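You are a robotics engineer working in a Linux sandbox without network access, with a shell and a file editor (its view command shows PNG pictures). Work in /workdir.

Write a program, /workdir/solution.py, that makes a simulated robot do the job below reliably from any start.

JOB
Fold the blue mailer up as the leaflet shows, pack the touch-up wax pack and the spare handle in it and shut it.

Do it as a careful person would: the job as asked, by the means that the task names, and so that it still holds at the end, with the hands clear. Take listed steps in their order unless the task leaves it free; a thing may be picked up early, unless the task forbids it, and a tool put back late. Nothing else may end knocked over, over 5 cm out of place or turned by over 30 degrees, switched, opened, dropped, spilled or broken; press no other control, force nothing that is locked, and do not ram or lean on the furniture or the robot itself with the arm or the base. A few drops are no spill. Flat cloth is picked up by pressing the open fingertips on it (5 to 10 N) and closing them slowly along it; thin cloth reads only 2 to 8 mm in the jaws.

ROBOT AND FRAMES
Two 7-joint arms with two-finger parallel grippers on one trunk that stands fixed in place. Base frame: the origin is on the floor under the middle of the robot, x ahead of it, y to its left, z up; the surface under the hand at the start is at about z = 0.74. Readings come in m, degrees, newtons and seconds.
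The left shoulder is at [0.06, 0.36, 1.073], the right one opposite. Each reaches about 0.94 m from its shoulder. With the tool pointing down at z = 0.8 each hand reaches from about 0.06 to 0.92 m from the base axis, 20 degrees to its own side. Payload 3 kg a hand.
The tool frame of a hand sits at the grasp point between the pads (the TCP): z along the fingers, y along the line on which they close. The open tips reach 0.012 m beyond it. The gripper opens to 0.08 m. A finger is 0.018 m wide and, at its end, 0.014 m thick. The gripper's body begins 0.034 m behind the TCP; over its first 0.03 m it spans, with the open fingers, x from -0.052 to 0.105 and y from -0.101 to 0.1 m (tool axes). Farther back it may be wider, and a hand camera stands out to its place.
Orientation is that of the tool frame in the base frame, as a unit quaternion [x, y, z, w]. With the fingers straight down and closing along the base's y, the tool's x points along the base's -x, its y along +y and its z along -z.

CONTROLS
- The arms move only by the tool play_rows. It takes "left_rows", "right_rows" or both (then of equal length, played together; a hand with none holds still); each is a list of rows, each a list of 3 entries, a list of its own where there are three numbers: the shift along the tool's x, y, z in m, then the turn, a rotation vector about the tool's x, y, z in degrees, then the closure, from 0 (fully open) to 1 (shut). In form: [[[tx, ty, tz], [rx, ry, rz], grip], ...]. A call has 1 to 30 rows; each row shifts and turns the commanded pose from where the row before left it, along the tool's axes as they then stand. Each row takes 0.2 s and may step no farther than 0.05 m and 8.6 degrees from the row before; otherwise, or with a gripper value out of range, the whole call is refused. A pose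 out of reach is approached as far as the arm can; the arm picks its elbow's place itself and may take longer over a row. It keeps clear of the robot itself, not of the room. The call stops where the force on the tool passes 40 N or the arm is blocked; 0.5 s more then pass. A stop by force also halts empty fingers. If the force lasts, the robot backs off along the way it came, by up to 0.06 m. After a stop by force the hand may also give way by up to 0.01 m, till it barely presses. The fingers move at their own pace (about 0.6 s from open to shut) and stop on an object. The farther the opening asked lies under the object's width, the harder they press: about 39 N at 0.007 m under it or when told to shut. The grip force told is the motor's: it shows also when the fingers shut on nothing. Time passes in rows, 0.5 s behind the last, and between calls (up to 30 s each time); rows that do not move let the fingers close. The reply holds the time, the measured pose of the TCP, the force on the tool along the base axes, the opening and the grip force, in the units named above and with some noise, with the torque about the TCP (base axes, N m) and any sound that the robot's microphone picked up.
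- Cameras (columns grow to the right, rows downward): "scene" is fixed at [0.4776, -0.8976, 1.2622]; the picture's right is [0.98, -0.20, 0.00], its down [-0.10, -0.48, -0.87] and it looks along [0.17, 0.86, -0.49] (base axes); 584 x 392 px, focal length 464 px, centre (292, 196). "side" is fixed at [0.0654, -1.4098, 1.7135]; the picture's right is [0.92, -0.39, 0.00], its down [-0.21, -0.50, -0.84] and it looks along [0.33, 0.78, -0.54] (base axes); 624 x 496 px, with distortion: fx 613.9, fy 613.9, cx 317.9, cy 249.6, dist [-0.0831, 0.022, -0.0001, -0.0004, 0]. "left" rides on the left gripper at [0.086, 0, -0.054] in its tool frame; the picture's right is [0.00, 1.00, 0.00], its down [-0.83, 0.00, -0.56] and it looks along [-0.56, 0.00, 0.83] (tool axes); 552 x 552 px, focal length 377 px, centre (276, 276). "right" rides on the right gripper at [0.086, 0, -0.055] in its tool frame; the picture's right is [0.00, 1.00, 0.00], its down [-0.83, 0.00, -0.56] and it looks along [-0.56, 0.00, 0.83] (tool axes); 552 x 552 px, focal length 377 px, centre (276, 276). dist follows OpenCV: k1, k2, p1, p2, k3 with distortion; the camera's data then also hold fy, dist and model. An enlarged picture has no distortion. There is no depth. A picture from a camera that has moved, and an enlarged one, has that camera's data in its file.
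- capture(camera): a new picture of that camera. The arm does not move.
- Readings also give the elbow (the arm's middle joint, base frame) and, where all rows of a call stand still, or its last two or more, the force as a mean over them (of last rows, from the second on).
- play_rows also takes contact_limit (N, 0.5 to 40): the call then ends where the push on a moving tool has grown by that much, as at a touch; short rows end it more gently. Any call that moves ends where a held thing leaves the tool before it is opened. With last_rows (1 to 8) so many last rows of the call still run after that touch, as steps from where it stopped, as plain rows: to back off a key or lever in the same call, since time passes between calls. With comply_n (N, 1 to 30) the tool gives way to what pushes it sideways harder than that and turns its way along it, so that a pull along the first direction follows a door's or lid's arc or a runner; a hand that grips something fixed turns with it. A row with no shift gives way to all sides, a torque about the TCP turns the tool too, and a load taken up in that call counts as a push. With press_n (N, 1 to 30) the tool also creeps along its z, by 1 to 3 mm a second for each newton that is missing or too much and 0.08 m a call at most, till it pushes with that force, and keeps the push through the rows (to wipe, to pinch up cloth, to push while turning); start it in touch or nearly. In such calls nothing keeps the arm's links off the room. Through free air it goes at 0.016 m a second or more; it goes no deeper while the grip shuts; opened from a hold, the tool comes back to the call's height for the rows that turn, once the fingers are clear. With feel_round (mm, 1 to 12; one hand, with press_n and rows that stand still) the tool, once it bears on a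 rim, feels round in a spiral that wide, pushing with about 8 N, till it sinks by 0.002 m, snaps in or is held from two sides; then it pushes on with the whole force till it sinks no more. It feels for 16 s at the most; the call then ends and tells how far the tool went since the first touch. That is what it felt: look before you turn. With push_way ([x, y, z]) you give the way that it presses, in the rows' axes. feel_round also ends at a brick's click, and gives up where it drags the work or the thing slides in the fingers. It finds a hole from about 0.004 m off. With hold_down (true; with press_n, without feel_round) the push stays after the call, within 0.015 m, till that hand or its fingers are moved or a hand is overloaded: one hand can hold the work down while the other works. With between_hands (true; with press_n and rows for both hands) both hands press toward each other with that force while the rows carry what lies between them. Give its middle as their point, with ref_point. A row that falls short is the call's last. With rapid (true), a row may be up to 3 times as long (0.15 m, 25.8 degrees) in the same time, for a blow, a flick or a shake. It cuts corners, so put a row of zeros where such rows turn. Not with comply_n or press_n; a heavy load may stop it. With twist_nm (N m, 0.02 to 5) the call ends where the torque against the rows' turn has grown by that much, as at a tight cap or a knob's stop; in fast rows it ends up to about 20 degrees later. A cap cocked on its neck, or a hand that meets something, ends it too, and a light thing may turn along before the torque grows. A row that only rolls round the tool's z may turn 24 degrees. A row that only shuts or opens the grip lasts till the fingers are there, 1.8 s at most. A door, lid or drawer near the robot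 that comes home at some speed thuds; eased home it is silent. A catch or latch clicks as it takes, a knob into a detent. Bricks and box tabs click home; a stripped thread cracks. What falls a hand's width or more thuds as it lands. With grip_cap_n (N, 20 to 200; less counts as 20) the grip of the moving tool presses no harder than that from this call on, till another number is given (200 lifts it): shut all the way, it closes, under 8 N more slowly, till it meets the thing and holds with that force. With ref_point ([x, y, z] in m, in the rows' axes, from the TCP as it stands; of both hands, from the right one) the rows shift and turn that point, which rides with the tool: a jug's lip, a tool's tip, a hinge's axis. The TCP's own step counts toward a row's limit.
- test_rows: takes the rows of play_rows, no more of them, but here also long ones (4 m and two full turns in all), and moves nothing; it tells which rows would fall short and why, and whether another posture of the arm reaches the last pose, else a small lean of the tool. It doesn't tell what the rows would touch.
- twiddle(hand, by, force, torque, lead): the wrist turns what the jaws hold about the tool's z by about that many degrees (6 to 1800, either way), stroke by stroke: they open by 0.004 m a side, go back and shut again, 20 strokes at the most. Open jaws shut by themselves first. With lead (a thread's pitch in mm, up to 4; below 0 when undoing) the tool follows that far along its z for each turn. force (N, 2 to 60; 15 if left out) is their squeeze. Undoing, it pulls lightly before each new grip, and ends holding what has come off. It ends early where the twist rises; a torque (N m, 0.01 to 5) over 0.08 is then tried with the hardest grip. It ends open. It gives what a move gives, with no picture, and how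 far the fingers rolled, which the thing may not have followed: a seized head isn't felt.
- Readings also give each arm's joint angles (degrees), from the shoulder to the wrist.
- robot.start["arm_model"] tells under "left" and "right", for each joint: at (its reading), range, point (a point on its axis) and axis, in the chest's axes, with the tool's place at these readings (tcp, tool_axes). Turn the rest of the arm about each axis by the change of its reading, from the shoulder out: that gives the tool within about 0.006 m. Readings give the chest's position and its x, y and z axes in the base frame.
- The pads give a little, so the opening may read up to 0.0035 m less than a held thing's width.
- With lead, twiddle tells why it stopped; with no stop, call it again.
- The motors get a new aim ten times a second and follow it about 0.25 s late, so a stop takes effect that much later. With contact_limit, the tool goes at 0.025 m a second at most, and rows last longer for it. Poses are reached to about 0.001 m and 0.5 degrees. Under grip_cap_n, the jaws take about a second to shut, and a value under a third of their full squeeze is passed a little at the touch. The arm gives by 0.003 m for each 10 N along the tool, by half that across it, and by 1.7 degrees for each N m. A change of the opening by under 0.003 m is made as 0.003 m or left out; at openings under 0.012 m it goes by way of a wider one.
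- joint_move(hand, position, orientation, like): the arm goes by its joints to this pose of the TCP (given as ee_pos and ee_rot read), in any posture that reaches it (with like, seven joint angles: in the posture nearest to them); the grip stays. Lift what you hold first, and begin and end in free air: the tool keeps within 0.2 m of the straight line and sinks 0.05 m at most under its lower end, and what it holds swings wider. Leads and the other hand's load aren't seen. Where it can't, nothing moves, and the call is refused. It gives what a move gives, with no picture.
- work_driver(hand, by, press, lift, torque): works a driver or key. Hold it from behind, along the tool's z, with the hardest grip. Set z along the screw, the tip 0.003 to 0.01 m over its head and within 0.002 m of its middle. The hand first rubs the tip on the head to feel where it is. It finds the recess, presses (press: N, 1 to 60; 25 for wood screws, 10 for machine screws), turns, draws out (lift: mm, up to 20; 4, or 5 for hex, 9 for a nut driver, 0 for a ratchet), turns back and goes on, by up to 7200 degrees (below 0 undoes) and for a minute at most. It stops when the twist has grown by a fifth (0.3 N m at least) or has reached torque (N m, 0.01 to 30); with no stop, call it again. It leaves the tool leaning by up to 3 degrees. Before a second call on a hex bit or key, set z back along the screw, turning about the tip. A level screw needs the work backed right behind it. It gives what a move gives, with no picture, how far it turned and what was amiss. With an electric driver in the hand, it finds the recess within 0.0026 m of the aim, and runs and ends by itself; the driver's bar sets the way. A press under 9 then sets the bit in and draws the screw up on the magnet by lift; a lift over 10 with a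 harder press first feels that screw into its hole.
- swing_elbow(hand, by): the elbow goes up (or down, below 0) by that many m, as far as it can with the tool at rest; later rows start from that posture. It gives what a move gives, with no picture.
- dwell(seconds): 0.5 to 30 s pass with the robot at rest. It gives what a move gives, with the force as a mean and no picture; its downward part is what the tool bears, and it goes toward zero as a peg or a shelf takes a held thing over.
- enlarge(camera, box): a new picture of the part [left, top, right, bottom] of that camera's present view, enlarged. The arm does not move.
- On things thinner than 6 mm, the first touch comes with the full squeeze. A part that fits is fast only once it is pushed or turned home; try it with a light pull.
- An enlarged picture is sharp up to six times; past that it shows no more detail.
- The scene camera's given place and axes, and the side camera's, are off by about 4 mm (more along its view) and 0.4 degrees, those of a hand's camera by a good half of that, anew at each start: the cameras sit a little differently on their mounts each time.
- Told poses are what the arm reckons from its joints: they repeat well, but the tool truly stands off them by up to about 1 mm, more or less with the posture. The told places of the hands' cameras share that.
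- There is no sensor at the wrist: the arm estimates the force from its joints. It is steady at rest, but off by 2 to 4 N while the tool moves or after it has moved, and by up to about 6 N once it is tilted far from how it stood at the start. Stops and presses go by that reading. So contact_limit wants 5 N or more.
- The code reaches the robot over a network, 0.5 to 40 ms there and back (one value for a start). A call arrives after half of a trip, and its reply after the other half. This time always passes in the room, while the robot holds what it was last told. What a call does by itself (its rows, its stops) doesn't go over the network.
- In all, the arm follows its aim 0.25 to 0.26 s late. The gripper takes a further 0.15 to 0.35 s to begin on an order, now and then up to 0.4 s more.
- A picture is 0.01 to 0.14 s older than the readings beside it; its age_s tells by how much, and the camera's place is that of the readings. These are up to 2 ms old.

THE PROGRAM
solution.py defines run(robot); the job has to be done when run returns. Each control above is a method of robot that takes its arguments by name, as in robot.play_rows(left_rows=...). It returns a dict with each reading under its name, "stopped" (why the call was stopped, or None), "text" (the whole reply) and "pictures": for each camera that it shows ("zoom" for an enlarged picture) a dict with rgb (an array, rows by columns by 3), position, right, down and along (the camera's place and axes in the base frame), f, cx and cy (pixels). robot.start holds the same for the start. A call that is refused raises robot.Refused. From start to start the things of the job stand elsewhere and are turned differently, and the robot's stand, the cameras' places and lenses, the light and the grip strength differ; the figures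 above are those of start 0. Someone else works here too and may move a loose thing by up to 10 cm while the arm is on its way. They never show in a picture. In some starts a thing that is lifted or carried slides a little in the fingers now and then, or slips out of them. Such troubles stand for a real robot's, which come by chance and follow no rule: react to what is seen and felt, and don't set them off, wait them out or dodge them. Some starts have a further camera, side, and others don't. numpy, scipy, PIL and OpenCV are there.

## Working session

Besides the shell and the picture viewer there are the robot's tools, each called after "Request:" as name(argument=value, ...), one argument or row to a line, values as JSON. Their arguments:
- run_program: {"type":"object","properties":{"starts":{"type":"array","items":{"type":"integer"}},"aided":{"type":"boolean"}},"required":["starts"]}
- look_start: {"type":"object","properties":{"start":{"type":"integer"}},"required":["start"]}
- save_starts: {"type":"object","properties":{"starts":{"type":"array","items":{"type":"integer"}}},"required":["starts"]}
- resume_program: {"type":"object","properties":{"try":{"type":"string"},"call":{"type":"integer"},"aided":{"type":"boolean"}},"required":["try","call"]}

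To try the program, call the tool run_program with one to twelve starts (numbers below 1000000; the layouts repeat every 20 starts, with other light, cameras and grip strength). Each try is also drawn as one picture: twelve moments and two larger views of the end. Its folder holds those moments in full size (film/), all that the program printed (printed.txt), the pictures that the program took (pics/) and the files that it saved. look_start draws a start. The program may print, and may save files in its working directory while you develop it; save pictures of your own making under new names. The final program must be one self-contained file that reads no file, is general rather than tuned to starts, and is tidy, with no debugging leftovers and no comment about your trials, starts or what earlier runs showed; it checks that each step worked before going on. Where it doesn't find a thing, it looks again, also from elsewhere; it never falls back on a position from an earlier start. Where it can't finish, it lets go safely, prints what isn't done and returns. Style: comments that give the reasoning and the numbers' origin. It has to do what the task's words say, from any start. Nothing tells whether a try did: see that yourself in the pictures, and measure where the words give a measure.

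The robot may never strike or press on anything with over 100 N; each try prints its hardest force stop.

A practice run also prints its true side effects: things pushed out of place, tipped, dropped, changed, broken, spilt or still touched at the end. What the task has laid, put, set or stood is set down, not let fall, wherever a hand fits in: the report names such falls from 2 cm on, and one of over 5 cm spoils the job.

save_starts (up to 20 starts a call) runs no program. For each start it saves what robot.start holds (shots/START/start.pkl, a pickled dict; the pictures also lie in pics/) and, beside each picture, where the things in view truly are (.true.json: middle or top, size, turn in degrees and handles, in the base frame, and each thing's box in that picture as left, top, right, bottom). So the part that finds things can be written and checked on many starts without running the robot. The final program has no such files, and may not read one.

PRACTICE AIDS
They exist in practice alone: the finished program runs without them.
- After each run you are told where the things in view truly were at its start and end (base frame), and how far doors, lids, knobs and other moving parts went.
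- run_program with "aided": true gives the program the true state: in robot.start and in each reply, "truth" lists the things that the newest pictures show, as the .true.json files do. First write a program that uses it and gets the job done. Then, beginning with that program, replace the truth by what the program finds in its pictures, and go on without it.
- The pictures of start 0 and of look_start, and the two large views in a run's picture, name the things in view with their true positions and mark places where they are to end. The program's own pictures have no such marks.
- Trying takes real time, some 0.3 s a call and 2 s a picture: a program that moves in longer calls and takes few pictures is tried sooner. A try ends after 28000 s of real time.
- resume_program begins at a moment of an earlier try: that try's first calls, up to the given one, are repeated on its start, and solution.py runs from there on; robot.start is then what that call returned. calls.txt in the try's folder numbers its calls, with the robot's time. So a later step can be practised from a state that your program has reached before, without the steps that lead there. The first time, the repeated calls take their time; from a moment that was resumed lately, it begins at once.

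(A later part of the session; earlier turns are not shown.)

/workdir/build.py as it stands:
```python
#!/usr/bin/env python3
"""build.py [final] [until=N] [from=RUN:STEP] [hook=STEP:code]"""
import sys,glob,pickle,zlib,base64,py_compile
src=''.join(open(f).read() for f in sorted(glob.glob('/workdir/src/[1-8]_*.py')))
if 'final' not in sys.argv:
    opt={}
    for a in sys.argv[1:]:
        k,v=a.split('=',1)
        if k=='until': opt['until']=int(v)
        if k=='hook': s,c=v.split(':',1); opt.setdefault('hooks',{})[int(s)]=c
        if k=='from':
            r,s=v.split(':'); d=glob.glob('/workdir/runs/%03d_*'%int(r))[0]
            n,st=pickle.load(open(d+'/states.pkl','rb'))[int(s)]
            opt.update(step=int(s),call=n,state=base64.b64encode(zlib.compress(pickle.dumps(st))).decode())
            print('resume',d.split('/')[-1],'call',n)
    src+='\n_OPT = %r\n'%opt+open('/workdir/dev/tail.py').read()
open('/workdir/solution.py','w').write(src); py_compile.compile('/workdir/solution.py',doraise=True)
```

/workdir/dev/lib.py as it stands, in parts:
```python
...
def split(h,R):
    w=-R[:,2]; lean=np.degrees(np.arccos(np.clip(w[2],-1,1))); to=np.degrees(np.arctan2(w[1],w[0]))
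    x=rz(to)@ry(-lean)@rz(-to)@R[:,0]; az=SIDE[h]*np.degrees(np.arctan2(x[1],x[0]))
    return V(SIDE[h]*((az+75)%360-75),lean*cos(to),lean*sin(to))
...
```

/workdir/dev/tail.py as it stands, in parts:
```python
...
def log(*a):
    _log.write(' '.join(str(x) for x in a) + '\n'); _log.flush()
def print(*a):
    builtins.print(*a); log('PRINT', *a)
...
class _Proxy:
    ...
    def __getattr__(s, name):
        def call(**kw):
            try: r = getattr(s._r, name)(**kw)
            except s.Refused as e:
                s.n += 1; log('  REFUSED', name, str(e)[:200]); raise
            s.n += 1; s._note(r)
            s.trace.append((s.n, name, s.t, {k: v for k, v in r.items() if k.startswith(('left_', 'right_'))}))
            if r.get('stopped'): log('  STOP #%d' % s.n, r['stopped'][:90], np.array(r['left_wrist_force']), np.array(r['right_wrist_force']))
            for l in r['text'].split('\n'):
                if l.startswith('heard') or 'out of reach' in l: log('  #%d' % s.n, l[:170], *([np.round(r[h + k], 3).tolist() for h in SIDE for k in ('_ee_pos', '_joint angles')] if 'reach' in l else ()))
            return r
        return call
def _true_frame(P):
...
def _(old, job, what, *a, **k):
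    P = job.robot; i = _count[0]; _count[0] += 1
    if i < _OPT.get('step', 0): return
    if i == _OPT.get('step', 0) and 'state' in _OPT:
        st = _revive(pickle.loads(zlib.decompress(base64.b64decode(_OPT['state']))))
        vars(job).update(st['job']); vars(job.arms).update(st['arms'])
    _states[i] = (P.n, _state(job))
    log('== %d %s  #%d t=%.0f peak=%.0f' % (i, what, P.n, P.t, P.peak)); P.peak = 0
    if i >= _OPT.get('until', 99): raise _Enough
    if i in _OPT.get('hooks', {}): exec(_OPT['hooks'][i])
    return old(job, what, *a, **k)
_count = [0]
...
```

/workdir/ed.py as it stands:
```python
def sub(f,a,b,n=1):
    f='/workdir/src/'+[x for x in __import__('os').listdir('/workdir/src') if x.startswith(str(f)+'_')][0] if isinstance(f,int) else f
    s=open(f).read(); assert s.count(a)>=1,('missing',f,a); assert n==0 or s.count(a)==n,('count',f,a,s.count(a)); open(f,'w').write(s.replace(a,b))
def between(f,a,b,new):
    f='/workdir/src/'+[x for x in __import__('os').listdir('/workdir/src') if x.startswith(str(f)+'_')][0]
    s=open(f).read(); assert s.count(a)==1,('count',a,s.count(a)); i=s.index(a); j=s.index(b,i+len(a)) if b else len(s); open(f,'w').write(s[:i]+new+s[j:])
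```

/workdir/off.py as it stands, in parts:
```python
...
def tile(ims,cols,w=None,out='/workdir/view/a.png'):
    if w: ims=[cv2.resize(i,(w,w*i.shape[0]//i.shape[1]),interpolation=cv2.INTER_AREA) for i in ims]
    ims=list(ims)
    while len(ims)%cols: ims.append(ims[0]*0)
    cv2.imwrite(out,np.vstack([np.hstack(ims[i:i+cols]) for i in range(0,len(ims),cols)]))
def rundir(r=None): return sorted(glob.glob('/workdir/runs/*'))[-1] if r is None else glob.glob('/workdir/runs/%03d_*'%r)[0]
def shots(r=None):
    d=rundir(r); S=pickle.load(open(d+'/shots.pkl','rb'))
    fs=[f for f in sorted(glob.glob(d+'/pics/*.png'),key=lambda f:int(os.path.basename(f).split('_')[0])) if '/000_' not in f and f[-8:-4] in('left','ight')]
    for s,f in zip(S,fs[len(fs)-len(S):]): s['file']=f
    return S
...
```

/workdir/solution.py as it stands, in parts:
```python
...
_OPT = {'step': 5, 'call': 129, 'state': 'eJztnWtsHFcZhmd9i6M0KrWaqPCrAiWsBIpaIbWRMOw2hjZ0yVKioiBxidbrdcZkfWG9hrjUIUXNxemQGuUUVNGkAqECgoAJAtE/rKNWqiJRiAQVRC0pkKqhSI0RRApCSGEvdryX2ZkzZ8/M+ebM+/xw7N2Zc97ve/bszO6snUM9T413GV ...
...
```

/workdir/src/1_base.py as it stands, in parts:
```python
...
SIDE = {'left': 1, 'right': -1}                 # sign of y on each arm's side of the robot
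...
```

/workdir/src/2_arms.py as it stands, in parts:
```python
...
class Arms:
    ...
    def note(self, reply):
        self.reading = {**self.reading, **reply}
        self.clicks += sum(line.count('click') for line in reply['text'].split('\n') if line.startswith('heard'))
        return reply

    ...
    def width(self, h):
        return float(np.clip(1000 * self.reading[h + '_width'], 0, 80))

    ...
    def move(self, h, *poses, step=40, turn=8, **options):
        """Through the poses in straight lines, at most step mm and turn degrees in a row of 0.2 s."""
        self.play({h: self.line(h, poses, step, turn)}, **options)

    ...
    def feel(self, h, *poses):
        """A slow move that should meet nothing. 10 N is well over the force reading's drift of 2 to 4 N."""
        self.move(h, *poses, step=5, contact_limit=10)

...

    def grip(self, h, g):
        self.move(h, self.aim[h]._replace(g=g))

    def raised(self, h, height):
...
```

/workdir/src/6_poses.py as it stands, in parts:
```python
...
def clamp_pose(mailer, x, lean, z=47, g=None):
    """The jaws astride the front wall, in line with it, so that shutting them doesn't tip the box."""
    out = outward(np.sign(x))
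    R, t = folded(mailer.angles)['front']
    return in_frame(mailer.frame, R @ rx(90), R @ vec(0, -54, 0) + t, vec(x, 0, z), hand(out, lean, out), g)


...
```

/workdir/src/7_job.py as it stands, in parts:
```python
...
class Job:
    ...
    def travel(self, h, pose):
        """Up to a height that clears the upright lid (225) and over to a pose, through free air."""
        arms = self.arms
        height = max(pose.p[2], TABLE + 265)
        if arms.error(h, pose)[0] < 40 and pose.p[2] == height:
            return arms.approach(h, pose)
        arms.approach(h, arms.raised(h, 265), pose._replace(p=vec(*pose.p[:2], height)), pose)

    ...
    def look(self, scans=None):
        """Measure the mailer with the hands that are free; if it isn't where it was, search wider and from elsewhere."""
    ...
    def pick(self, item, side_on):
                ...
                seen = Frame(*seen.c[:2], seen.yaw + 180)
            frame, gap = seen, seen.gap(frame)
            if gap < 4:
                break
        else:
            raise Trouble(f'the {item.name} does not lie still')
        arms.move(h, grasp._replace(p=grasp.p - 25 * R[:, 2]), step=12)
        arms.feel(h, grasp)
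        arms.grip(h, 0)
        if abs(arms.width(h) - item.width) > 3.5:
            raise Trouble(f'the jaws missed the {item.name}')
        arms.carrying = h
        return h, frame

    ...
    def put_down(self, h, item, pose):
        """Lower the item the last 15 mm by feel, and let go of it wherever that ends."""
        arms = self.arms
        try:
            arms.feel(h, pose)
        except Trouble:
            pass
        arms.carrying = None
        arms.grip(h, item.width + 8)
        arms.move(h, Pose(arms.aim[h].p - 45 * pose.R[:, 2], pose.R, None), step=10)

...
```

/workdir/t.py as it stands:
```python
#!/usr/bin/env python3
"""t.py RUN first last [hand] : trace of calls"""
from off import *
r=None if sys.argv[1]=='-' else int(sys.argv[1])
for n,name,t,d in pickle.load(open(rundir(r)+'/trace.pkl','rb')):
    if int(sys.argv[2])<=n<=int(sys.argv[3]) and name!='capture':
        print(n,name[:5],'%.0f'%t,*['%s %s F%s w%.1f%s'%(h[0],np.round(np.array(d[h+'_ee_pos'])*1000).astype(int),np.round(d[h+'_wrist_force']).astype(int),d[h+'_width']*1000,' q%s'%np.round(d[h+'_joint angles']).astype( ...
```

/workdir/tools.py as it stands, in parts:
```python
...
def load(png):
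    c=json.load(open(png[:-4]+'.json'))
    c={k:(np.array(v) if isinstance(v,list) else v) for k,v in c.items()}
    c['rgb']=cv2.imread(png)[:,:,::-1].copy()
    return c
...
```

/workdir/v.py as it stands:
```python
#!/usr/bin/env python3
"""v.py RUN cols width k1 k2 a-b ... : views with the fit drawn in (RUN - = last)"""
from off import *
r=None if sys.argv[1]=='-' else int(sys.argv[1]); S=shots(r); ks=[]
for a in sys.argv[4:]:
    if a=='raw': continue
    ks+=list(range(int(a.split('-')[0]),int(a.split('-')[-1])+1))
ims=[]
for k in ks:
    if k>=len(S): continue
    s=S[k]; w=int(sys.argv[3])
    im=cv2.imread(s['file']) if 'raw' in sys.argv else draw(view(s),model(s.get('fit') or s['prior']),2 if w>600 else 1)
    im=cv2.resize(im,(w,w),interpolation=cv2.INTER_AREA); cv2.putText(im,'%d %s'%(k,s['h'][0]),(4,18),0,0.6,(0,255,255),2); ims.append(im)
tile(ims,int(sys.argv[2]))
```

View /workdir/view/a.png

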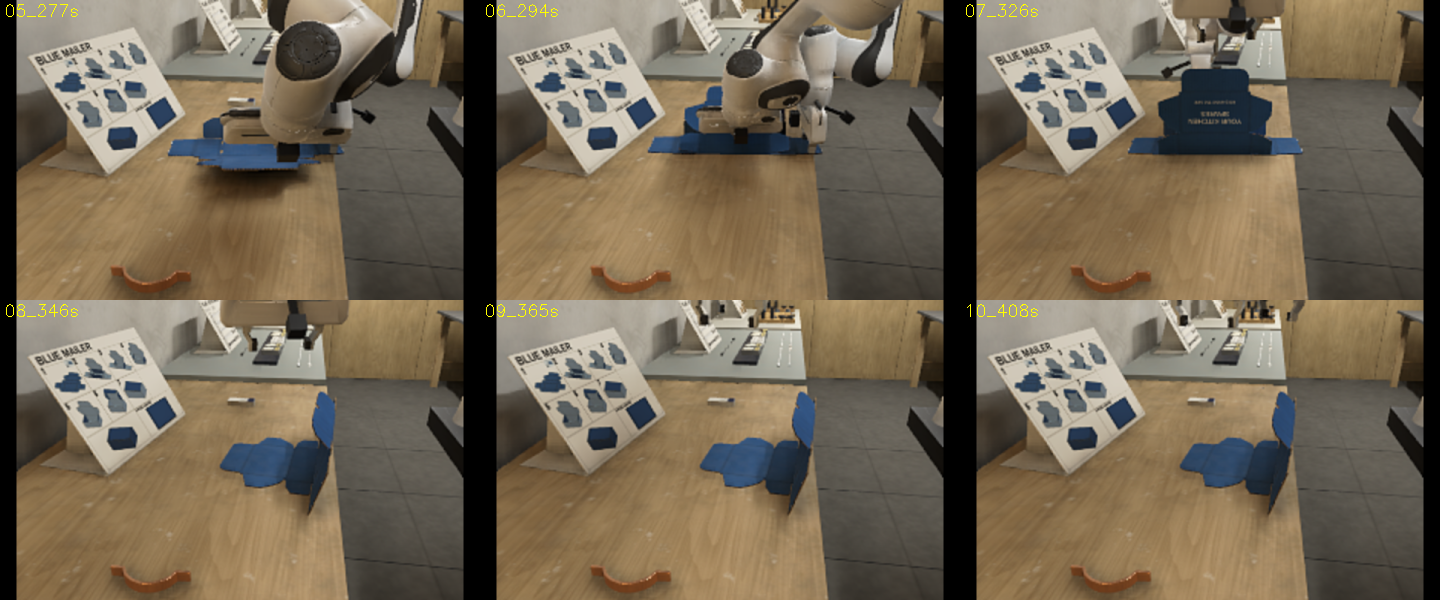

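```bash
cd /workdir && python3 - <<'EOF'
from ed import *
sub('dev/tail.py',"            return r\n        return call","""            if name in ('play_rows', 'joint_move') and _count[0] - 1 in _OPT.get('watch', ()):
                s.n += 1; s._r.capture(camera=_OPT.get('cam', 'scene'))
            return r
        return call""")
sub('build.py',"        if k=='hook'","        if k=='watch': opt['watch']=[int(x) for x in v.split(',')]\n        if k=='cam': opt['cam']=v\n        if k=='hook'")
EOF
cat > w.py <<'EOF'
#!/usr/bin/env python3
"""w.py RUN cols width first last [l t r b] : watch pictures"""
from off import *
r=None if sys.argv[1]=='-' else int(sys.argv[1])
fs=[f for f in sorted(glob.glob(rundir(r)+'/pics/*.png'),key=lambda f:int(os.path.basename(f).split('_')[0])) if '/000_' not in f and f[-8:-4] in('cene','side','zoom')]
print(len(fs)); ims=[]
for k in range(int(sys.argv[4]),min(len(fs),int(sys.argv[5])+1)):
    im=cv2.imread(fs[k])
    if len(sys.argv)>6: l,t,rr,b=map(int,sys.argv[6:10]); im=im[t:b,l:rr]
    w=int(sys.argv[3]); im=cv2.resize(im,(w,w*im.shape[0]//im.shape[1]),interpolation=cv2.INTER_CUBIC); cv2.putText(im,str(k),(4,18),0,0.6,(0,255,255),2); ims.append(im)
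tile(ims,int(sys.argv[2]))
EOF
chmod +x w.py; ./t.py - 186 200 left; ./build.py from=45:6 until=7 watch=6
```

```text
186 dwell 322 l [ 648   75 1058] F[ 0  0 -1] w80.0
188 play_ 326 l [ 648   75 1058] F[ 0 -1  0] w80.0
189 dwell 328 l [ 648   75 1058] F[ 0 -1 -1] w80.0
191 play_ 328 l [ 648   75 1058] F[ 0 -1 -1] w80.0
192 play_ 330 l [ 648   75 1058] F[ 0 -1 -1] w80.0
193 play_ 332 l [ 648   75 1058] F[ 0 -1 -1] w80.0
194 play_ 336 l [ 648   75 1058] F[ 1 -2  0] w80.0
195 play_ 337 l [ 648   75 1058] F[ 1 -2  0] w80.0
196 play_ 339 l [ 648   75 1058] F[ 1 -2  0] w80.0
197 play_ 341 l [ 614  165 1057] F[ 1 -1 -1] w80.0
198 play_ 343 l [ 614  164 1057] F[ 0 -1  0] w80.0
199 joint 346 l [ 614  164 1057] F[ 1 -1  0] w80.0
200 dwell 347 l [ 614  164 1057] F[ 1 -1  0] w80.0
resume 045_start19 call 181
```

Request:
resume_program(
  try="045_start19",
  call=181,
  aided=true,
)

```text
start 19: the program ran to its end; ended at 416 s after 118 calls; force stops 0; side effects: none; picture: runs/046_start19/film.png
truly, at the start (base frame, m): blue mailer middle [0.681, -0.153, 0.741], turned 5.0 degrees; touch-up wax pack middle [0.759, -0.361, 0.749], turned -13.0 degrees; blue mailer inside top [0.681, -0.149, 0.743], turned 5.0 degrees; spare handle middle [0.811, 0.333, 0.749], turned 105.0 degrees; blue mailer tuck flap middle [0.658, 0.093, 0.741], turned to -0.0 degrees (shut 90.0, open 0.0); blue mailer lid middle [0.665, 0.014, 0.741], turned to -0.0 degrees (shut 90.0, open 0.0); blue mailer left front ear middle [0.576, -0.246, 0.741], turned to -0.0 degrees (shut 90.0, open 0.0); blue mailer right lid wing middle [0.769, 0.024, 0.741], turned to 0.0 degrees (shut 90.0, open 0.0); blue mailer left lid wing middle [0.561, 0.004, 0.741], turned to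 0.0 degrees (shut 90.0, open 0.0); blue mailer left wall top middle [0.524, -0.168, 0.741], turned to -0.0 degrees (shut 90.0, open 0.0); blue mailer left inner wall middle [0.491, -0.171, 0.741], turned to -0.0 degrees (shut 90.0, open 0.0); blue mailer front wall middle [0.689, -0.237, 0.741], turned to 0.0 degrees (shut 90.0, open 0.0); blue mailer left outer wall middle [0.558, -0.164, 0.741], turned to -0.0 degrees (shut 90.0, open 0.0); blue mailer back wall middle [0.673, -0.068, 0.741], turned to -0.0 degrees (shut 90.0, open 0.0); blue mailer right back ear middle [0.786, -0.059, 0.741], turned to 0.0 degrees (shut 90.0, open 0.0); blue mailer left back ear middle [0.56, -0.081, 0.741], turned to 0.0 degrees (shut 90.0, open 0.0)
truly, at the end (base frame, m): blue mailer middle [0.53, 0.0, 0.797], turned -94.0 degrees; touch-up wax pack middle [0.782, -0.438, 0.749], turned -2.0 degrees; blue mailer inside top [0.533, -0.001, 0.794], turned -94.0 degrees; spare handle middle [0.785, 0.412, 0.749], turned -177.0 degrees; blue mailer left front ear middle [0.542, 0.113, 0.87], turned to 0.0 degrees (shut 90.0, open 0.0); blue mailer right front ear middle [0.527, -0.114, 0.869], turned to -0.0 degrees (shut 90.0, open 0.0); blue mailer front wall middle [0.536, -0.001, 0.87], turned to 62.3 degrees (shut 90.0, open 0.0); blue mailer left outer wall middle [0.538, 0.123, 0.798], turned to 0.0 degrees (shut 90.0, open 0.0); blue mailer left wall top middle [0.54, 0.157, 0.798], turned to -0.1 degrees (shut 90.0, open 0.0); blue mailer left inner wall middle [0.543, 0.19, 0.798], turned to 0.1 degrees (shut 90.0, open 0.0); blue mailer right outer wall middle [0.522, -0.124, 0.797], turned to 0.4 degrees (shut 90.0, open 0.0); blue mailer right wall top middle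 [0.52, -0.158, 0.797], turned to 0.0 degrees (shut 90.0, open 0.0); blue mailer left lid wing middle [0.667, 0.095, 0.747], turned to 0.0 degrees (shut 90.0, open 0.0); blue mailer right inner wall middle [0.519, -0.191, 0.797], turned to -0.0 degrees (shut 90.0, open 0.0); blue mailer right lid wing middle [0.653, -0.113, 0.747], turned to 0.1 degrees (shut 90.0, open 0.0); blue mailer lid middle [0.659, -0.009, 0.747], turned to 1.4 degrees (shut 90.0, open 0.0)
truly, parts that move: blue mailer tuck flap turns from 90 (shut) to 0 (open) degrees: -0 at the start, -0 to 1.3 on the way, 1.2 at the end; blue mailer lid turns from 90 (shut) to 0 (open) degrees: -0 at the start, -0 to 10.9 on the way, 1.4 at the end; blue mailer left front ear turns from 90 (shut) to 0 (open) degrees: -0 at the start, -0 to -0 on the way, 0 at the end; blue mailer right lid wing turns from 90 (shut) to 0 (open) degrees: 0 at the start, 0 to 0.1 on the way, 0.1 at the end; blue mailer left lid wing turns from 90 (shut) to 0 (open) degrees: 0 at the start, 0 to 0 on the way, 0 at the end; blue mailer left wall top turns from 90 (shut) to 0 (open) degrees: -0 at the start, -0.2 to -0 on the way, -0.1 at the end; blue mailer left inner wall turns from 90 (shut) to 0 (open) degrees: -0 at the start, -0 to 0.1 on the way, 0.1 at the end; blue mailer front wall turns from 90 (shut) to 0 (open) degrees: 0 at the start, 0 to 76.1 on the way, 62.3 at the end
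turning the box to the robot: the mailer does not look as it should
turning the box to the robot: the mailer does not look as it should
turning the box to the robot: the mailer does not look as it should
Not done: turning the box to the robot, folding the left front ear, folding the left back ear, folding the right front ear, folding the right back ear, raising the right side wall, rolling the right side wall in, raising the left side wall, rolling the left side wall in, folding the left wing, folding the right wing, folding the tuck flap, packing the wax pack, packing the handle, shutting the lid
```

```bash
cd /workdir && ./L - 120 | head -12; ./w.py - 4 400 0 11 150 0 584 300
```

```text
/workdir/runs/046_start19
== 6 turning the box to the robot  #181 t=316 peak=1
  v0,1 0.82 0s (692.8 -106.5 7.8) err[-0.2 1.9 -0.1] F75 L5(2) B84 be+-9 be--8(-11)
  v3,4 0.04 0s (631.1 -3.2 -91.4) err[-3.6 91.6 2.3] F77(62) L4 B83 be+-8(-5) be--8(-5)
  v3,4 0.17 0s (557.6 -81.9 -91.0) err[79.7 23.3 2.7] F78(62) L0 B87 be+-9(-5) be--2(-5)
  v5,6 0.02 0s (646.7 -1.5 -94.1) err[-6.1 116.6 -0.4] F82(62) L5 B85(73) be+-9(-5) be--8(-5)
  v5,6 0.25 0s (583.9 23.9 -93.4) err[-27.5 52.3 0.3] F80(62) L5 B88(73) be+-4 be--8(-5)
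  v7,8 0.07 0s (630.6 -4.3 -91.8) err[-2.5 91.1 1.9] F79(62) L5(1) B82 be+-9 be--8
  v7,8 0.18 0s (547.3 25.9 -95.1) err[-27.2 6.1 -1.3] F79(62) L12(1) B81 be+-7 be--9
PRINT turning the box to the robot: the mailer does not look as it should
  v9,10 0.05 0s (631.8 -3.3 -91.5) err[-3.5 92.3 2.2] F82(62) L4 B83 be+-8(-5) be--8(-5)
  v9,10 0.14 0s (556.3 -66.1 -91.3) err[64.0 21.0 2.4] F80(62) L-1 B85 be+-9(-5) be--6
38
```

View /workdir/view/a.png

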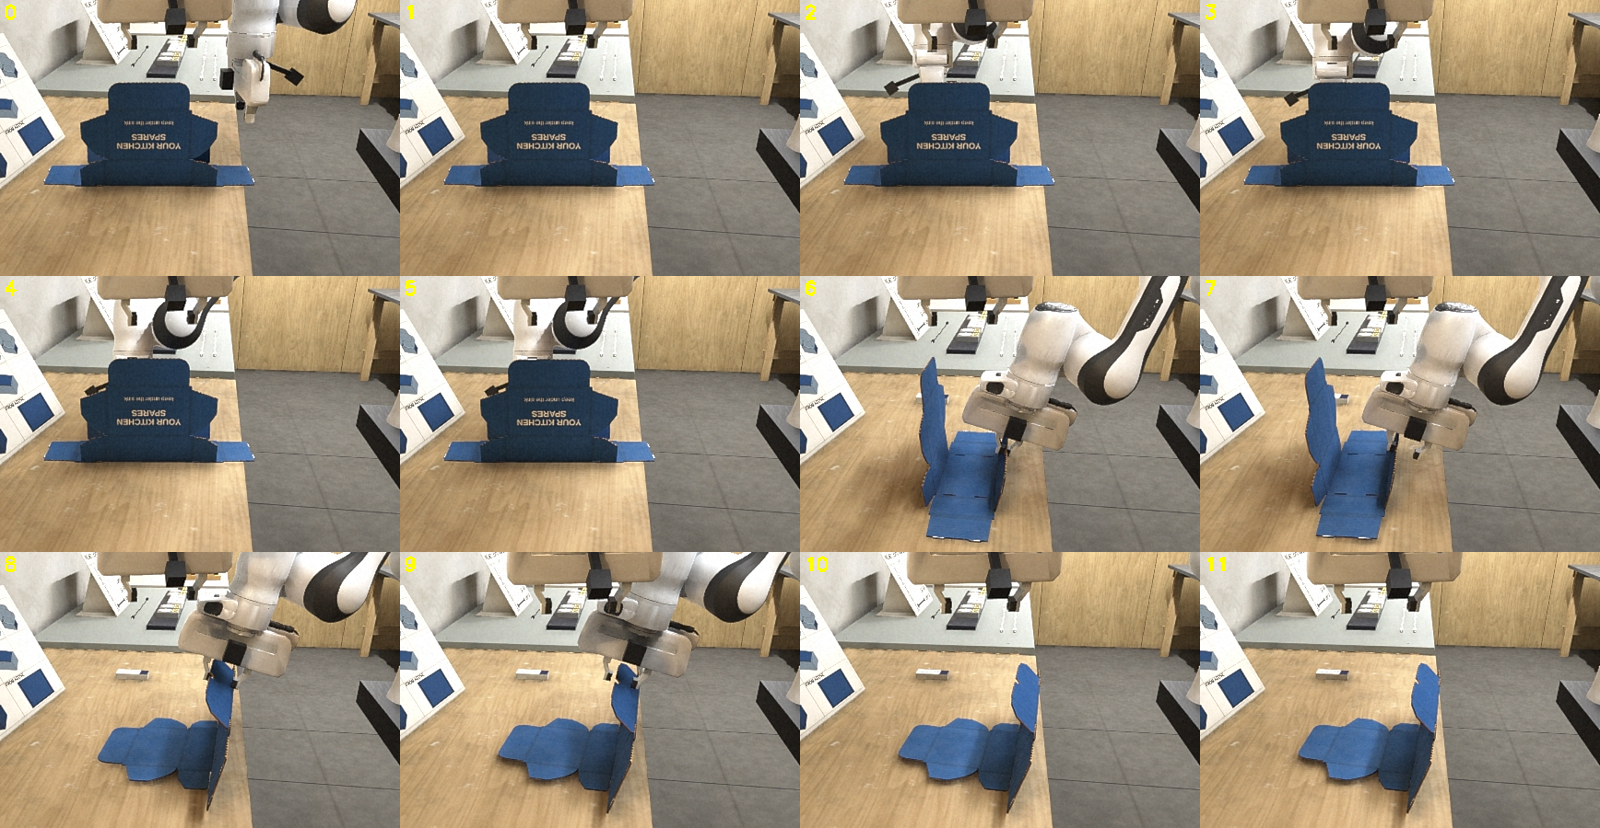

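```bash
cd /workdir && ./w.py - 4 420 6 9 330 80 470 260; ./t.py 46 190 208 right q; ./t.py 44 186 196 right q
```

```text
38
190 play_ 326 r [ 739 -184  848] F[0 1 0] w39.8 q[  -7   45   22   91   -1   46 -178]
192 dwell 328 r [ 739 -184  847] F[0 0 0] w39.8 q[  -7   45   22   91   -1   46 -178]
194 play_ 328 r [ 738 -178  824] F[0 0 0] w39.8 q[  -6   47   22   90   -2   44 -178]
196 play_ 330 r [ 736 -168  786] F[2 1 1] w39.8 q[  -5   52   21   89   -2   41 -177]
198 play_ 332 r [ 736 -168  786] F[2 1 1] w2.5 q[  -5   52   21   89   -2   41 -177]
200 play_ 336 r [571 -36 786] F[ 1 -1  0] w2.6 q[ 61  38 -24 121  21  13 -67]
202 play_ 338 r [572 -36 786] F[ 1 -1  1] w39.6 q[ 61  38 -24 121  20  13 -67]
204 play_ 339 r [545 -36 885] F[ 1  0 -2] w39.6 q[ 73  23 -37 129  10  21 -60]
206 play_ 341 r [544 -35 885] F[2 1 1] w39.6 q[ 73  23 -37 129  10  21 -60]
208 play_ 343 r [ 614 -165 1056] F[0 2 0] w79.6 q[ 66   6 -51 118  22  53 -72]Traceback (most recent call last):
  File "/workdir/./t.py", line 5, in <module>
    for n,name,t,d in pickle.load(open(rundir(r)+'/trace.pkl','rb')):
                                  ~~~~^^^^^^^^^^^^^^^^^^^^^^^^^^^^^
FileNotFoundError: [Errno 2] No such file or directory: '/workdir/runs/044_start19/trace.pkl'
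```

View /workdir/view/a.png

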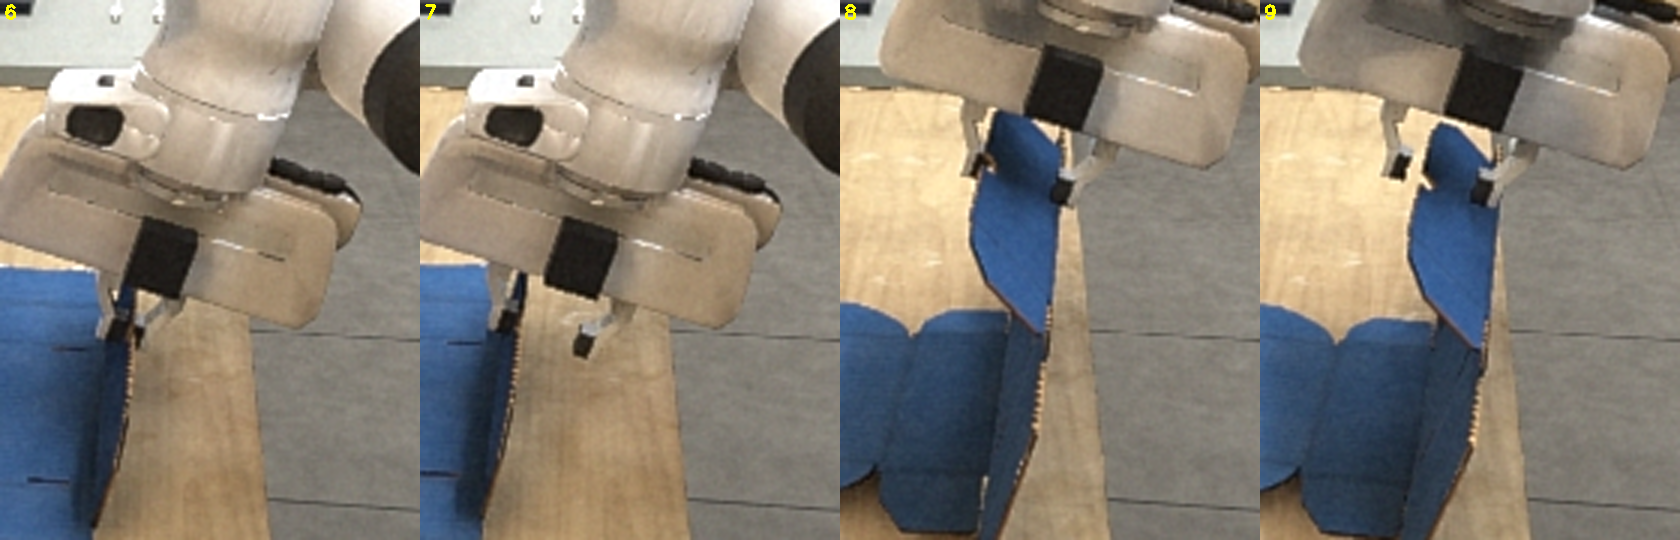

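```bash
cd /workdir && python3 -c "
from off import *
for r in (45,46):
  for n,name,t,d in pickle.load(open(rundir(r)+'/trace.pkl','rb')):
    for h in SIDE:
        if d[h+'_gripper_force']>3 and d[h+'_width']>0.001: print(r,n,h,d[h+'_width'],d[h+'_gripper_force'],d[h+'_moment'])
for k,s in enumerate(shots(44)):
    d=s['reading']
    for h in SIDE:
        if d[h+'_gripper_force']>3 and d[h+'_width']>0.001: print(44,k,h,d[h+'_width'],d[h+'_gripper_force'])
"; grep -h "^clamp" runs/*/log.txt | cut -c1-14 | sort | uniq -c; ./v.py 46 2 700 2 raw
```

```text
     12 clamp 0.0029 [Traceback (most recent call last):
  File "<string>", line 6, in <module>
    if d[h+'_gripper_force']>3 and d[h+'_width']>0.001: print(r,n,h,d[h+'_width'],d[h+'_gripper_force'],d[h+'_moment'])
       ~^^^^^^^^^^^^^^^^^^^^
KeyError: 'left_gripper_force'
```

```bash
cd /workdir && python3 -c "
from off import *
for r in (45,46):
  for n,name,t,d in pickle.load(open(rundir(r)+'/trace.pkl','rb')):
    for h in SIDE:
        if d.get(h+'_gripper_force',0)>3 and d[h+'_width']>0.001: print(r,n,h,d[h+'_width'],d[h+'_gripper_force'],d[h+'_moment'])
print(d.keys())
for k,s in enumerate(shots(44)):
    d=s['reading']
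    for h in SIDE:
        if d[h+'_gripper_force']>3 and d[h+'_width']>0.001: print(44,k,h,d[h+'_width'],d[h+'_gripper_force'])
"; grep -n "def clamp(" -A12 dev/steps.py | cut -c1-200
```

```text
45 141 right 0.0029 22.9 [0.05, 0.0, 0.11]
45 142 right 0.0029 23.0 [-0.21, -0.05, 0.12]
45 193 right 0.0025 22.9 [0.09, 0.31, 0.11]
45 194 right 0.0026 23.2 [-0.07, 0.12, -0.01]
46 198 right 0.0025 23.3 [-0.15, 0.12, 0.06]
46 200 right 0.0026 23.1 [-0.05, 0.26, 0.02]
dict_keys([])
44 20 right 0.0029 23.3
44 21 right 0.0029 23.2
44 22 right 0.0029 22.9
44 23 right 0.0029 23.2
44 27 right 0.0029 22.8
44 28 right 0.0029 22.7
44 32 left 0.0029 22.8
44 36 left 0.0029 23.0
44 40 left 0.0029 23.1
88:def clamp(G,h,M,x,lean,to=None):
89-    k=(x,lean,G.T.get('front wall',{'now':76})['now'])
90-    G.free(h,clamp_pose(M,k,150)+(40,),clamp_pose(M,k,85)); G.go(h,clamp_pose(M,k),step=8); G.grip(h,0)
91-    if to: k=(x,lean,to); G.go(h,clamp_pose(M,k),turn=4)
92-    print('clamp',G.r[h+'_width'],G.F(h),*state(G)); return k
93-def carry(G,h,M,T,k):
94-    n=int(np.ceil(max(abs(wrap(T.yaw-M.yaw))/5,np.linalg.norm(T.c-M.c)/15)))
95-    G.play({h:[clamp_pose(between(M,T,j/n),k)+(0,) for j in range(1,n+1)]})
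96-    print('carried',T,*state(G),G.F(h),G.q(h))
97-def unclamp(G,h,M,k):
98-    G.grip(h,40); G.go(h,clamp_pose(M,k,150)); print('let go',*state(G))
99-def touch(at,n,R,g=0,hw=14):
100-    """TCP that puts the fingertips' leading corner on the point at of a face whose outward normal is n"""
```

```bash
cd /workdir && cat > x/h1.py <<'EOF'
A=job.arms; job.look(); h='right'; m=job.mailer
job.travel(h,clamp_pose(m,35,0,110,40)); A.move(h,clamp_pose(m,35,0,85)); A.feel(h,clamp_pose(m,35,0))
base=A.aim[h]
def W(tag):
    log(tag,'%.2f'%A.width(h),A.reading[h+'_gripper_force'],'t=%.1f'%A.reading['t'])
def where():
    A.note(job.robot.capture(camera='scene')); log('   ',_true_frame(job.robot),job.robot.T['front wall']['now'],job.robot.T['blue mailer']['tilt'])
where()
for mode,seq in (('staged',(7,3.6,0)),('direct',(0,))):
  for k,off in enumerate((0,2,-2,1,-3,4,0,0,-1,3)):
    A.move(h,base._replace(p=base.p+base.R[:,1]*off,g=40))
    for g in seq:
        A.grip(h,g)
        if k==0: W('   g%s'%g)
    W('%s %s'%(mode,off))
    if A.width(h)<2.75:
        where(); A.grip(h,7); W('  open7'); where(); A.grip(h,3.6); A.grip(h,0); W('  again')
        A.grip(h,14); where()
        if A.width(h)<2.75: pass
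    A.grip(h,40)
where()
raise _Enough
EOF
python3 - <<'EOF'
from ed import *
sub('build.py',"opt.setdefault('hooks',{})[int(s)]=c","opt.setdefault('hooks',{})[int(s)]=open(c).read() if c.endswith('.py') else c")
sub('dev/tail.py',"exec(_OPT['hooks'][i])","exec(_OPT['hooks'][i], {**globals(), 'job': job})")
EOF
./build.py from=45:6 hook=6:x/h1.py
```

```text
resume 045_start19 call 181
```

Request:
resume_program(
  try="045_start19",
  call=181,
  aided=true,
)

```text
start 19: the program ran to its end; ended at 449 s after 133 calls; force stops 0; side effects: none; picture: runs/047_start19/film.png
truly, at the start (base frame, m): blue mailer middle [0.681, -0.153, 0.741], turned 5.0 degrees; touch-up wax pack middle [0.759, -0.361, 0.749], turned -13.0 degrees; blue mailer inside top [0.681, -0.149, 0.743], turned 5.0 degrees; spare handle middle [0.811, 0.333, 0.749], turned 105.0 degrees; blue mailer tuck flap middle [0.658, 0.093, 0.741], turned to -0.0 degrees (shut 90.0, open 0.0); blue mailer lid middle [0.665, 0.014, 0.741], turned to -0.0 degrees (shut 90.0, open 0.0); blue mailer left front ear middle [0.576, -0.246, 0.741], turned to -0.0 degrees (shut 90.0, open 0.0); blue mailer right lid wing middle [0.769, 0.024, 0.741], turned to 0.0 degrees (shut 90.0, open 0.0); blue mailer left lid wing middle [0.561, 0.004, 0.741], turned to 0.0 degrees (shut 90.0, open 0.0); blue mailer left wall top middle [0.524, -0.168, 0.741], turned to -0.0 degrees (shut 90.0, open 0.0); blue mailer left inner wall middle [0.491, -0.171, 0.741], turned to -0.0 degrees (shut 90.0, open 0.0); blue mailer front wall middle [0.689, -0.237, 0.741], turned to 0.0 degrees (shut 90.0, open 0.0); blue mailer left outer wall middle [0.558, -0.164, 0.741], turned to -0.0 degrees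 (shut 90.0, open 0.0); blue mailer back wall middle [0.673, -0.068, 0.741], turned to -0.0 degrees (shut 90.0, open 0.0); blue mailer right back ear middle [0.786, -0.059, 0.741], turned to 0.0 degrees (shut 90.0, open 0.0); blue mailer left back ear middle [0.56, -0.081, 0.741], turned to 0.0 degrees (shut 90.0, open 0.0)
truly, at the end (base frame, m): blue mailer middle [0.695, -0.11, 0.741], turned 8.0 degrees; touch-up wax pack middle [0.782, -0.438, 0.749], turned -2.0 degrees; blue mailer inside top [0.694, -0.106, 0.743], turned 8.0 degrees; spare handle middle [0.785, 0.412, 0.749], turned -177.0 degrees; blue mailer front wall middle [0.703, -0.171, 0.771], turned to 74.9 degrees (shut 90.0, open 0.0); blue mailer right front ear middle [0.816, -0.155, 0.77], turned to -0.0 degrees (shut 90.0, open 0.0); blue mailer right outer wall middle [0.818, -0.092, 0.742], turned to 0.2 degrees (shut 90.0, open 0.0); blue mailer back wall middle [0.686, -0.049, 0.771], turned to 76.6 degrees (shut 90.0, open 0.0); blue mailer right wall top middle [0.851, -0.087, 0.742], turned to -0.0 degrees (shut 90.0, open 0.0); blue mailer left front ear middle [0.591, -0.186, 0.77], turned to 0.0 degrees (shut 90.0, open 0.0); blue mailer right back ear middle [0.798, -0.029, 0.769], turned to -10.6 degrees (shut 90.0, open 0.0); blue mailer tuck flap middle [0.682, -0.016, 0.93], turned to 1.2 degrees (shut 90.0, open 0.0); blue mailer lid middle [0.684, -0.031, 0.852], turned to 1.5 degrees (shut 90.0, open 0.0); blue mailer right lid wing middle [0.787, -0.017, 0.853], turned to 0.1 degrees (shut 90.0, open 0.0); blue mailer left outer wall middle [0.572, -0.127, 0.742], turned to 0.0 degrees (shut 90.0, open 0.0); blue mailer right inner wall middle [0.884, -0.083, 0.742],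 turned to -0.0 degrees (shut 90.0, open 0.0)
truly, parts that move: blue mailer tuck flap turns from 90 (shut) to 0 (open) degrees: -0 at the start, -0 to 1.2 on the way, 1.2 at the end; blue mailer lid turns from 90 (shut) to 0 (open) degrees: -0 at the start, -0 to 1.9 on the way, 1.5 at the end; blue mailer left front ear turns from 90 (shut) to 0 (open) degrees: -0 at the start, -0 to -0 on the way, 0 at the end; blue mailer right lid wing turns from 90 (shut) to 0 (open) degrees: 0 at the start, 0 to 0.1 on the way, 0.1 at the end; blue mailer left lid wing turns from 90 (shut) to 0 (open) degrees: 0 at the start, 0 to 0 on the way, 0 at the end; blue mailer left wall top turns from 90 (shut) to 0 (open) degrees: -0 at the start, -0.1 to -0 on the way, -0.1 at the end; blue mailer left inner wall turns from 90 (shut) to 0 (open) degrees: -0 at the start, -0 to 0.1 on the way, 0.1 at the end; blue mailer front wall turns from 90 (shut) to 0 (open) degrees: 0 at the start, 0 to 77.2 on the way, 74.9 at the end
```

```bash
cd /workdir && ./L - 120
```

```text
/workdir/runs/047_start19
== 6 turning the box to the robot  #181 t=316 peak=1
  v0,1 0.83 0s (693.0 -106.2 7.7) err[-0.0 2.1 -0.1] F75 L4 B85 be+-9 be--8(-11)
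    (693.4 -108.4 7.8) 75.0 0
   g7 7.80 0.1 t=331.3
   g3.6 3.70 0.2 t=332.7
   g0 2.90 22.9 t=333.9
staged 0 2.90 22.9 t=333.9
staged 2 2.90 23.0 t=339.8
staged -2 2.90 23.1 t=345.6
staged 1 2.90 22.9 t=350.9
staged -3 2.90 22.9 t=357.3
staged 4 2.90 22.9 t=363.2
staged 0 2.90 23.5 t=369.7
staged 0 2.90 23.0 t=375.7
staged -1 2.90 22.7 t=381.3
staged 3 2.90 22.8 t=388.1
   g0 2.50 22.7 t=391.2
direct 0 2.50 22.7 t=391.2
    (694.4 -107.2 8.0) 74.7 0
  open7 7.00 0.0 t=392.3
    (694.4 -105.4 7.8) 75.7 0
  again 2.80 22.3 t=394.9
    (693.6 -102.2 8.0) 75.3 1
direct 2 2.60 23.2 t=398.9
    (695.2 -108.8 8.0) 74.7 0
  open7 7.30 0.0 t=400.2
    (694.4 -105.8 8.0) 74.1 0
  again 2.90 23.1 t=402.6
    (694.6 -108.2 8.0) 74.6 0
direct -2 2.40 23.7 t=406.6
    (694.4 -105.0 8.0) 74.6 1
  open7 7.00 0.4 t=407.8
    (694.0 -104.4 8.4) 76.2 1
  again 2.60 23.1 t=410.4
    (694.0 -101.4 8.4) 75.8 1
direct 1 2.80 22.7 t=414.5
direct -3 2.60 22.6 t=417.8
    (694.4 -103.8 8.0) 74.4 1
  open7 7.20 0.1 t=419.2
    (694.6 -102.2 8.0) 74.4 1
  again 2.90 23.2 t=421.5
    (693.6 -103.6 8.2) 74.8 0
direct 4 2.90 23.0 t=425.9
direct 0 2.60 22.6 t=428.9
    (694.0 -107.4 8.4) 75.2 0
  open7 7.10 0.2 t=430.1
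    (694.0 -106.4 8.4) 76.8 1
  again 2.60 23.3 t=432.6
    (693.6 -102.8 8.0) 76.0 1
direct 0 2.60 23.0 t=436.8
    (694.4 -106.4 7.8) 74.6 0
  open7 7.30 0.5 t=438.0
    (694.2 -104.6 7.6) 75.1 1
  again 2.80 22.9 t=440.2
    (694.0 -104.8 7.9) 75.0 0
direct -1 2.90 23.2 t=444.4
direct 3 2.90 23.0 t=447.6
    (694.6 -109.6 8.2) 74.9 0
END #314 t=449 peak=4 cpu=1
```

```bash
cd /workdir && python3 - <<'EOF'
from ed import *
sub(2,'''    def grip(self, h, g):
        self.move(h, self.aim[h]._replace(g=g))
''','''    def grip(self, h, g, **options):
        self.move(h, self.aim[h]._replace(g=g), **options)

    def nip(self, h, width, **options):
        """Shut the jaws on a thing of that width, and tell whether it is there. They stop just short of it first:
        pads that hit thin card at full pace bite in and don't let go of it. A smaller step than 3 mm isn't made."""
        self.grip(h, width + 4.3)
        self.grip(h, width + 0.7)
        self.grip(h, 0, **options)
        return abs(self.width(h) - width) < 1.6 + width / 15
''')
sub(7,'''        arms.grip(h, 0)
        if abs(arms.width(h) - item.width) > 3.5:
''','''        if not arms.nip(h, item.width, grip_cap_n=25):         # the wax pack is a light carton
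''')
sub(7,"arms.grip(h, item.width + 8)","arms.grip(h, item.width + 8, grip_cap_n=200)")
sub(7,'''        arms.grip(h, 0)
        if not 1 < arms.width(h) < 6:
''','''        if not arms.nip(h, 3):
''',2)
EOF
./build.py from=45:6
```

```text
resume 045_start19 call 181
```

Request:
resume_program(
  try="045_start19",
  call=181,
  aided=true,
)

```text
start 19: the program ran to its end; ended at 417 s after 81 calls; force stops 0; side effects: none; picture: runs/048_start19/film.png
truly, at the start (base frame, m): blue mailer middle [0.681, -0.153, 0.741], turned 5.0 degrees; touch-up wax pack middle [0.759, -0.361, 0.749], turned -13.0 degrees; blue mailer inside top [0.681, -0.149, 0.743], turned 5.0 degrees; spare handle middle [0.811, 0.333, 0.749], turned 105.0 degrees; blue mailer tuck flap middle [0.658, 0.093, 0.741], turned to -0.0 degrees (shut 90.0, open 0.0); blue mailer lid middle [0.665, 0.014, 0.741], turned to -0.0 degrees (shut 90.0, open 0.0); blue mailer left front ear middle [0.576, -0.246, 0.741], turned to -0.0 degrees (shut 90.0, open 0.0); blue mailer right lid wing middle [0.769, 0.024, 0.741], turned to 0.0 degrees (shut 90.0, open 0.0); blue mailer left lid wing middle [0.561, 0.004, 0.741], turned to 0.0 degrees (shut 90.0, open 0.0); blue mailer left wall top middle [0.524, -0.168, 0.741], turned to -0.0 degrees (shut 90.0, open 0.0); blue mailer left inner wall middle [0.491, -0.171, 0.741], turned to -0.0 degrees (shut 90.0, open 0.0); blue mailer front wall middle [0.689, -0.237, 0.741], turned to 0.0 degrees (shut 90.0, open 0.0); blue mailer left outer wall middle [0.558, -0.164, 0.741], turned to -0.0 degrees (shut 90.0, open 0.0); blue mailer back wall middle [0.673, -0.068, 0.741], turned to -0.0 degrees (shut 90.0, open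 0.0); blue mailer right back ear middle [0.786, -0.059, 0.741], turned to 0.0 degrees (shut 90.0, open 0.0); blue mailer left back ear middle [0.56, -0.081, 0.741], turned to 0.0 degrees (shut 90.0, open 0.0)
truly, at the end (base frame, m): blue mailer middle [0.529, 0.001, 0.797], turned -93.0 degrees; touch-up wax pack middle [0.782, -0.438, 0.749], turned -2.0 degrees; blue mailer inside top [0.532, 0.0, 0.794], turned -93.0 degrees; spare handle middle [0.785, 0.412, 0.749], turned -177.0 degrees; blue mailer left front ear middle [0.541, 0.114, 0.869], turned to 0.0 degrees (shut 90.0, open 0.0); blue mailer right front ear middle [0.527, -0.113, 0.869], turned to -0.0 degrees (shut 90.0, open 0.0); blue mailer front wall middle [0.535, 0.0, 0.87], turned to 62.6 degrees (shut 90.0, open 0.0); blue mailer left outer wall middle [0.537, 0.124, 0.797], turned to 0.0 degrees (shut 90.0, open 0.0); blue mailer left wall top middle [0.539, 0.158, 0.797], turned to -0.1 degrees (shut 90.0, open 0.0); blue mailer right outer wall middle [0.522, -0.123, 0.797], turned to 0.3 degrees (shut 90.0, open 0.0); blue mailer left inner wall middle [0.541, 0.191, 0.798], turned to 0.1 degrees (shut 90.0, open 0.0); blue mailer right wall top middle [0.52, -0.157, 0.797], turned to 0.0 degrees (shut 90.0, open 0.0); blue mailer right inner wall middle [0.519, -0.19, 0.797], turned to -0.0 degrees (shut 90.0, open 0.0); blue mailer left lid wing middle [0.666, 0.097, 0.747], turned to 0.0 degrees (shut 90.0, open 0.0); blue mailer right lid wing middle [0.653, -0.111, 0.747], turned to 0.1 degrees (shut 90.0, open 0.0); blue mailer lid middle [0.659, -0.007, 0.747], turned to 1.6 degrees (shut 90.0, open 0.0)
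truly, parts that move: blue mailer tuck flap turns from 90 (shut) to 0 (open) degrees: -0 at the start, -0 to 1.2 on the way, 1.2 at the end; blue mailer lid turns from 90 (shut) to 0 (open) degrees: -0 at the start, -0 to 1.9 on the way, 1.6 at the end; blue mailer left front ear turns from 90 (shut) to 0 (open) degrees: -0 at the start, -0 to -0 on the way, 0 at the end; blue mailer right lid wing turns from 90 (shut) to 0 (open) degrees: 0 at the start, 0 to 0.1 on the way, 0.1 at the end; blue mailer left lid wing turns from 90 (shut) to 0 (open) degrees: 0 at the start, 0 to 0 on the way, 0 at the end; blue mailer left wall top turns from 90 (shut) to 0 (open) degrees: -0 at the start, -0.1 to -0 on the way, -0.1 at the end; blue mailer left inner wall turns from 90 (shut) to 0 (open) degrees: -0 at the start, -0 to 0.1 on the way, 0.1 at the end; blue mailer front wall turns from 90 (shut) to 0 (open) degrees: 0 at the start, 0 to 75.3 on the way, 62.6 at the end
turning the box to the robot: the mailer does not look as it should
turning the box to the robot: the mailer does not look as it should
turning the box to the robot: the mailer does not look as it should
Not done: turning the box to the robot, folding the left front ear, folding the left back ear, folding the right front ear, folding the right back ear, raising the right side wall, rolling the right side wall in, raising the left side wall, rolling the left side wall in, folding the left wing, folding the right wing, folding the tuck flap, packing the wax pack, packing the handle, shutting the lid
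```

```bash
cd /workdir; ./L - 120
```

```text
/workdir/runs/048_start19
== 6 turning the box to the robot  #181 t=316 peak=1
  v0,1 0.83 0s (693.0 -106.2 7.7) err[-0.0 2.1 -0.1] F75 L4 B85 be+-9 be--8(-11)
  v3,4 0.04 0s (632.6 -3.9 -91.4) err[-1.5 93.9 1.9] F79(63) L6 B82 be+-9(-4) be--8(-5)
  v3,4 0.15 0s (555.5 -67.8 -91.2) err[66.7 20.6 2.1] F80(63) L0 B83 be+-9(-4) be--6
  v5,6 0.02 0s (645.9 0.6 -92.8) err[-6.5 116.3 0.4] F77(63) L5 B85(73) be+-9(-4) be--8(-5)
  v5,6 0.25 0s (582.0 23.1 -93.3) err[-25.4 51.3 -0.1] F81(63) L4 B86(73) be+-5 be--8(-5)
  v7,8 0.08 0s (630.4 -4.0 -91.9) err[-1.2 91.7 1.4] F80(63) L4 B83 be+-9 be--7
  v7,8 0.19 0s (546.5 25.2 -94.4) err[-25.6 6.3 -1.1] F79(63) L18(2) B77 be+-6 be--7
PRINT turning the box to the robot: the mailer does not look as it should
  v9,10 0.05 0s (631.5 -3.2 -91.6) err[-2.2 92.8 1.7] F81(63) L4 B83 be+-8(-4) be--8(-5)
  v9,10 0.17 0s (556.2 -80.4 -91.1) err[79.3 22.0 2.2] F79(63) L3 B86 be+-9(-4) be--3
  v11,12 0.03 0s (647.2 -2.6 -91.6) err[-3.4 117.8 1.6] F74(63) L4 B85(73) be+-9(-4) be--8(-5)
  v11,12 0.26 0s (581.8 23.6 -93.2) err[-25.9 51.0 0.0] F81(63) L5 B85(73) be+-4 be--8(-5)
  v13,14 0.07 0s (630.5 -3.7 -91.6) err[-1.6 91.8 1.6] F80(63) L4(2) B82 be+-9 be--7
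  v13,14 0.19 0s (545.8 25.0 -94.3) err[-25.4 5.6 -1.1] F80(63) L19(2) B76 be+-7 be--8
PRINT turning the box to the robot: the mailer does not look as it should
  v15,16 0.05 0s (633.5 -3.2 -91.3) err[-2.2 94.8 2.0] F80(63) L6 B83 be+-9(-4) be--8(-5)
  v15,16 0.15 0s (555.6 -67.7 -91.1) err[66.6 20.7 2.2] F80(63) L-0 B84 be+-9(-4) be--4
  v17,18 0.02 0s (645.7 0.4 -92.9) err[-6.3 116.1 0.3] F78(63) L4 B85(73) be+-9(-4) be--8(-5)
  v17,18 0.25 1s (582.0 24.3 -93.3) err[-26.6 51.2 -0.1] F81(63) L4 B86(73) be+-5 be--8(-5)
  v19,20 0.07 0s (630.0 -3.9 -91.8) err[-1.3 91.3 1.5] F80(63) L5(2) B82 be+-9 be--7
  v19,20 0.19 0s (546.4 25.7 -94.4) err[-26.1 6.2 -1.1] F79(63) L18(2) B77 be+-6 be--8
PRINT turning the box to the robot: the mailer does not look as it should
PRINT Not done: turning the box to the robot, folding the left front ear, folding the left back ear, folding the right front ear, folding the right back ear, raising the right side wall, rolling the right side wall in, raising the left side wall, rolling the left side wall in, folding the left wing, folding the right wing, foldi
END #262 t=417 peak=2 cpu=5
```

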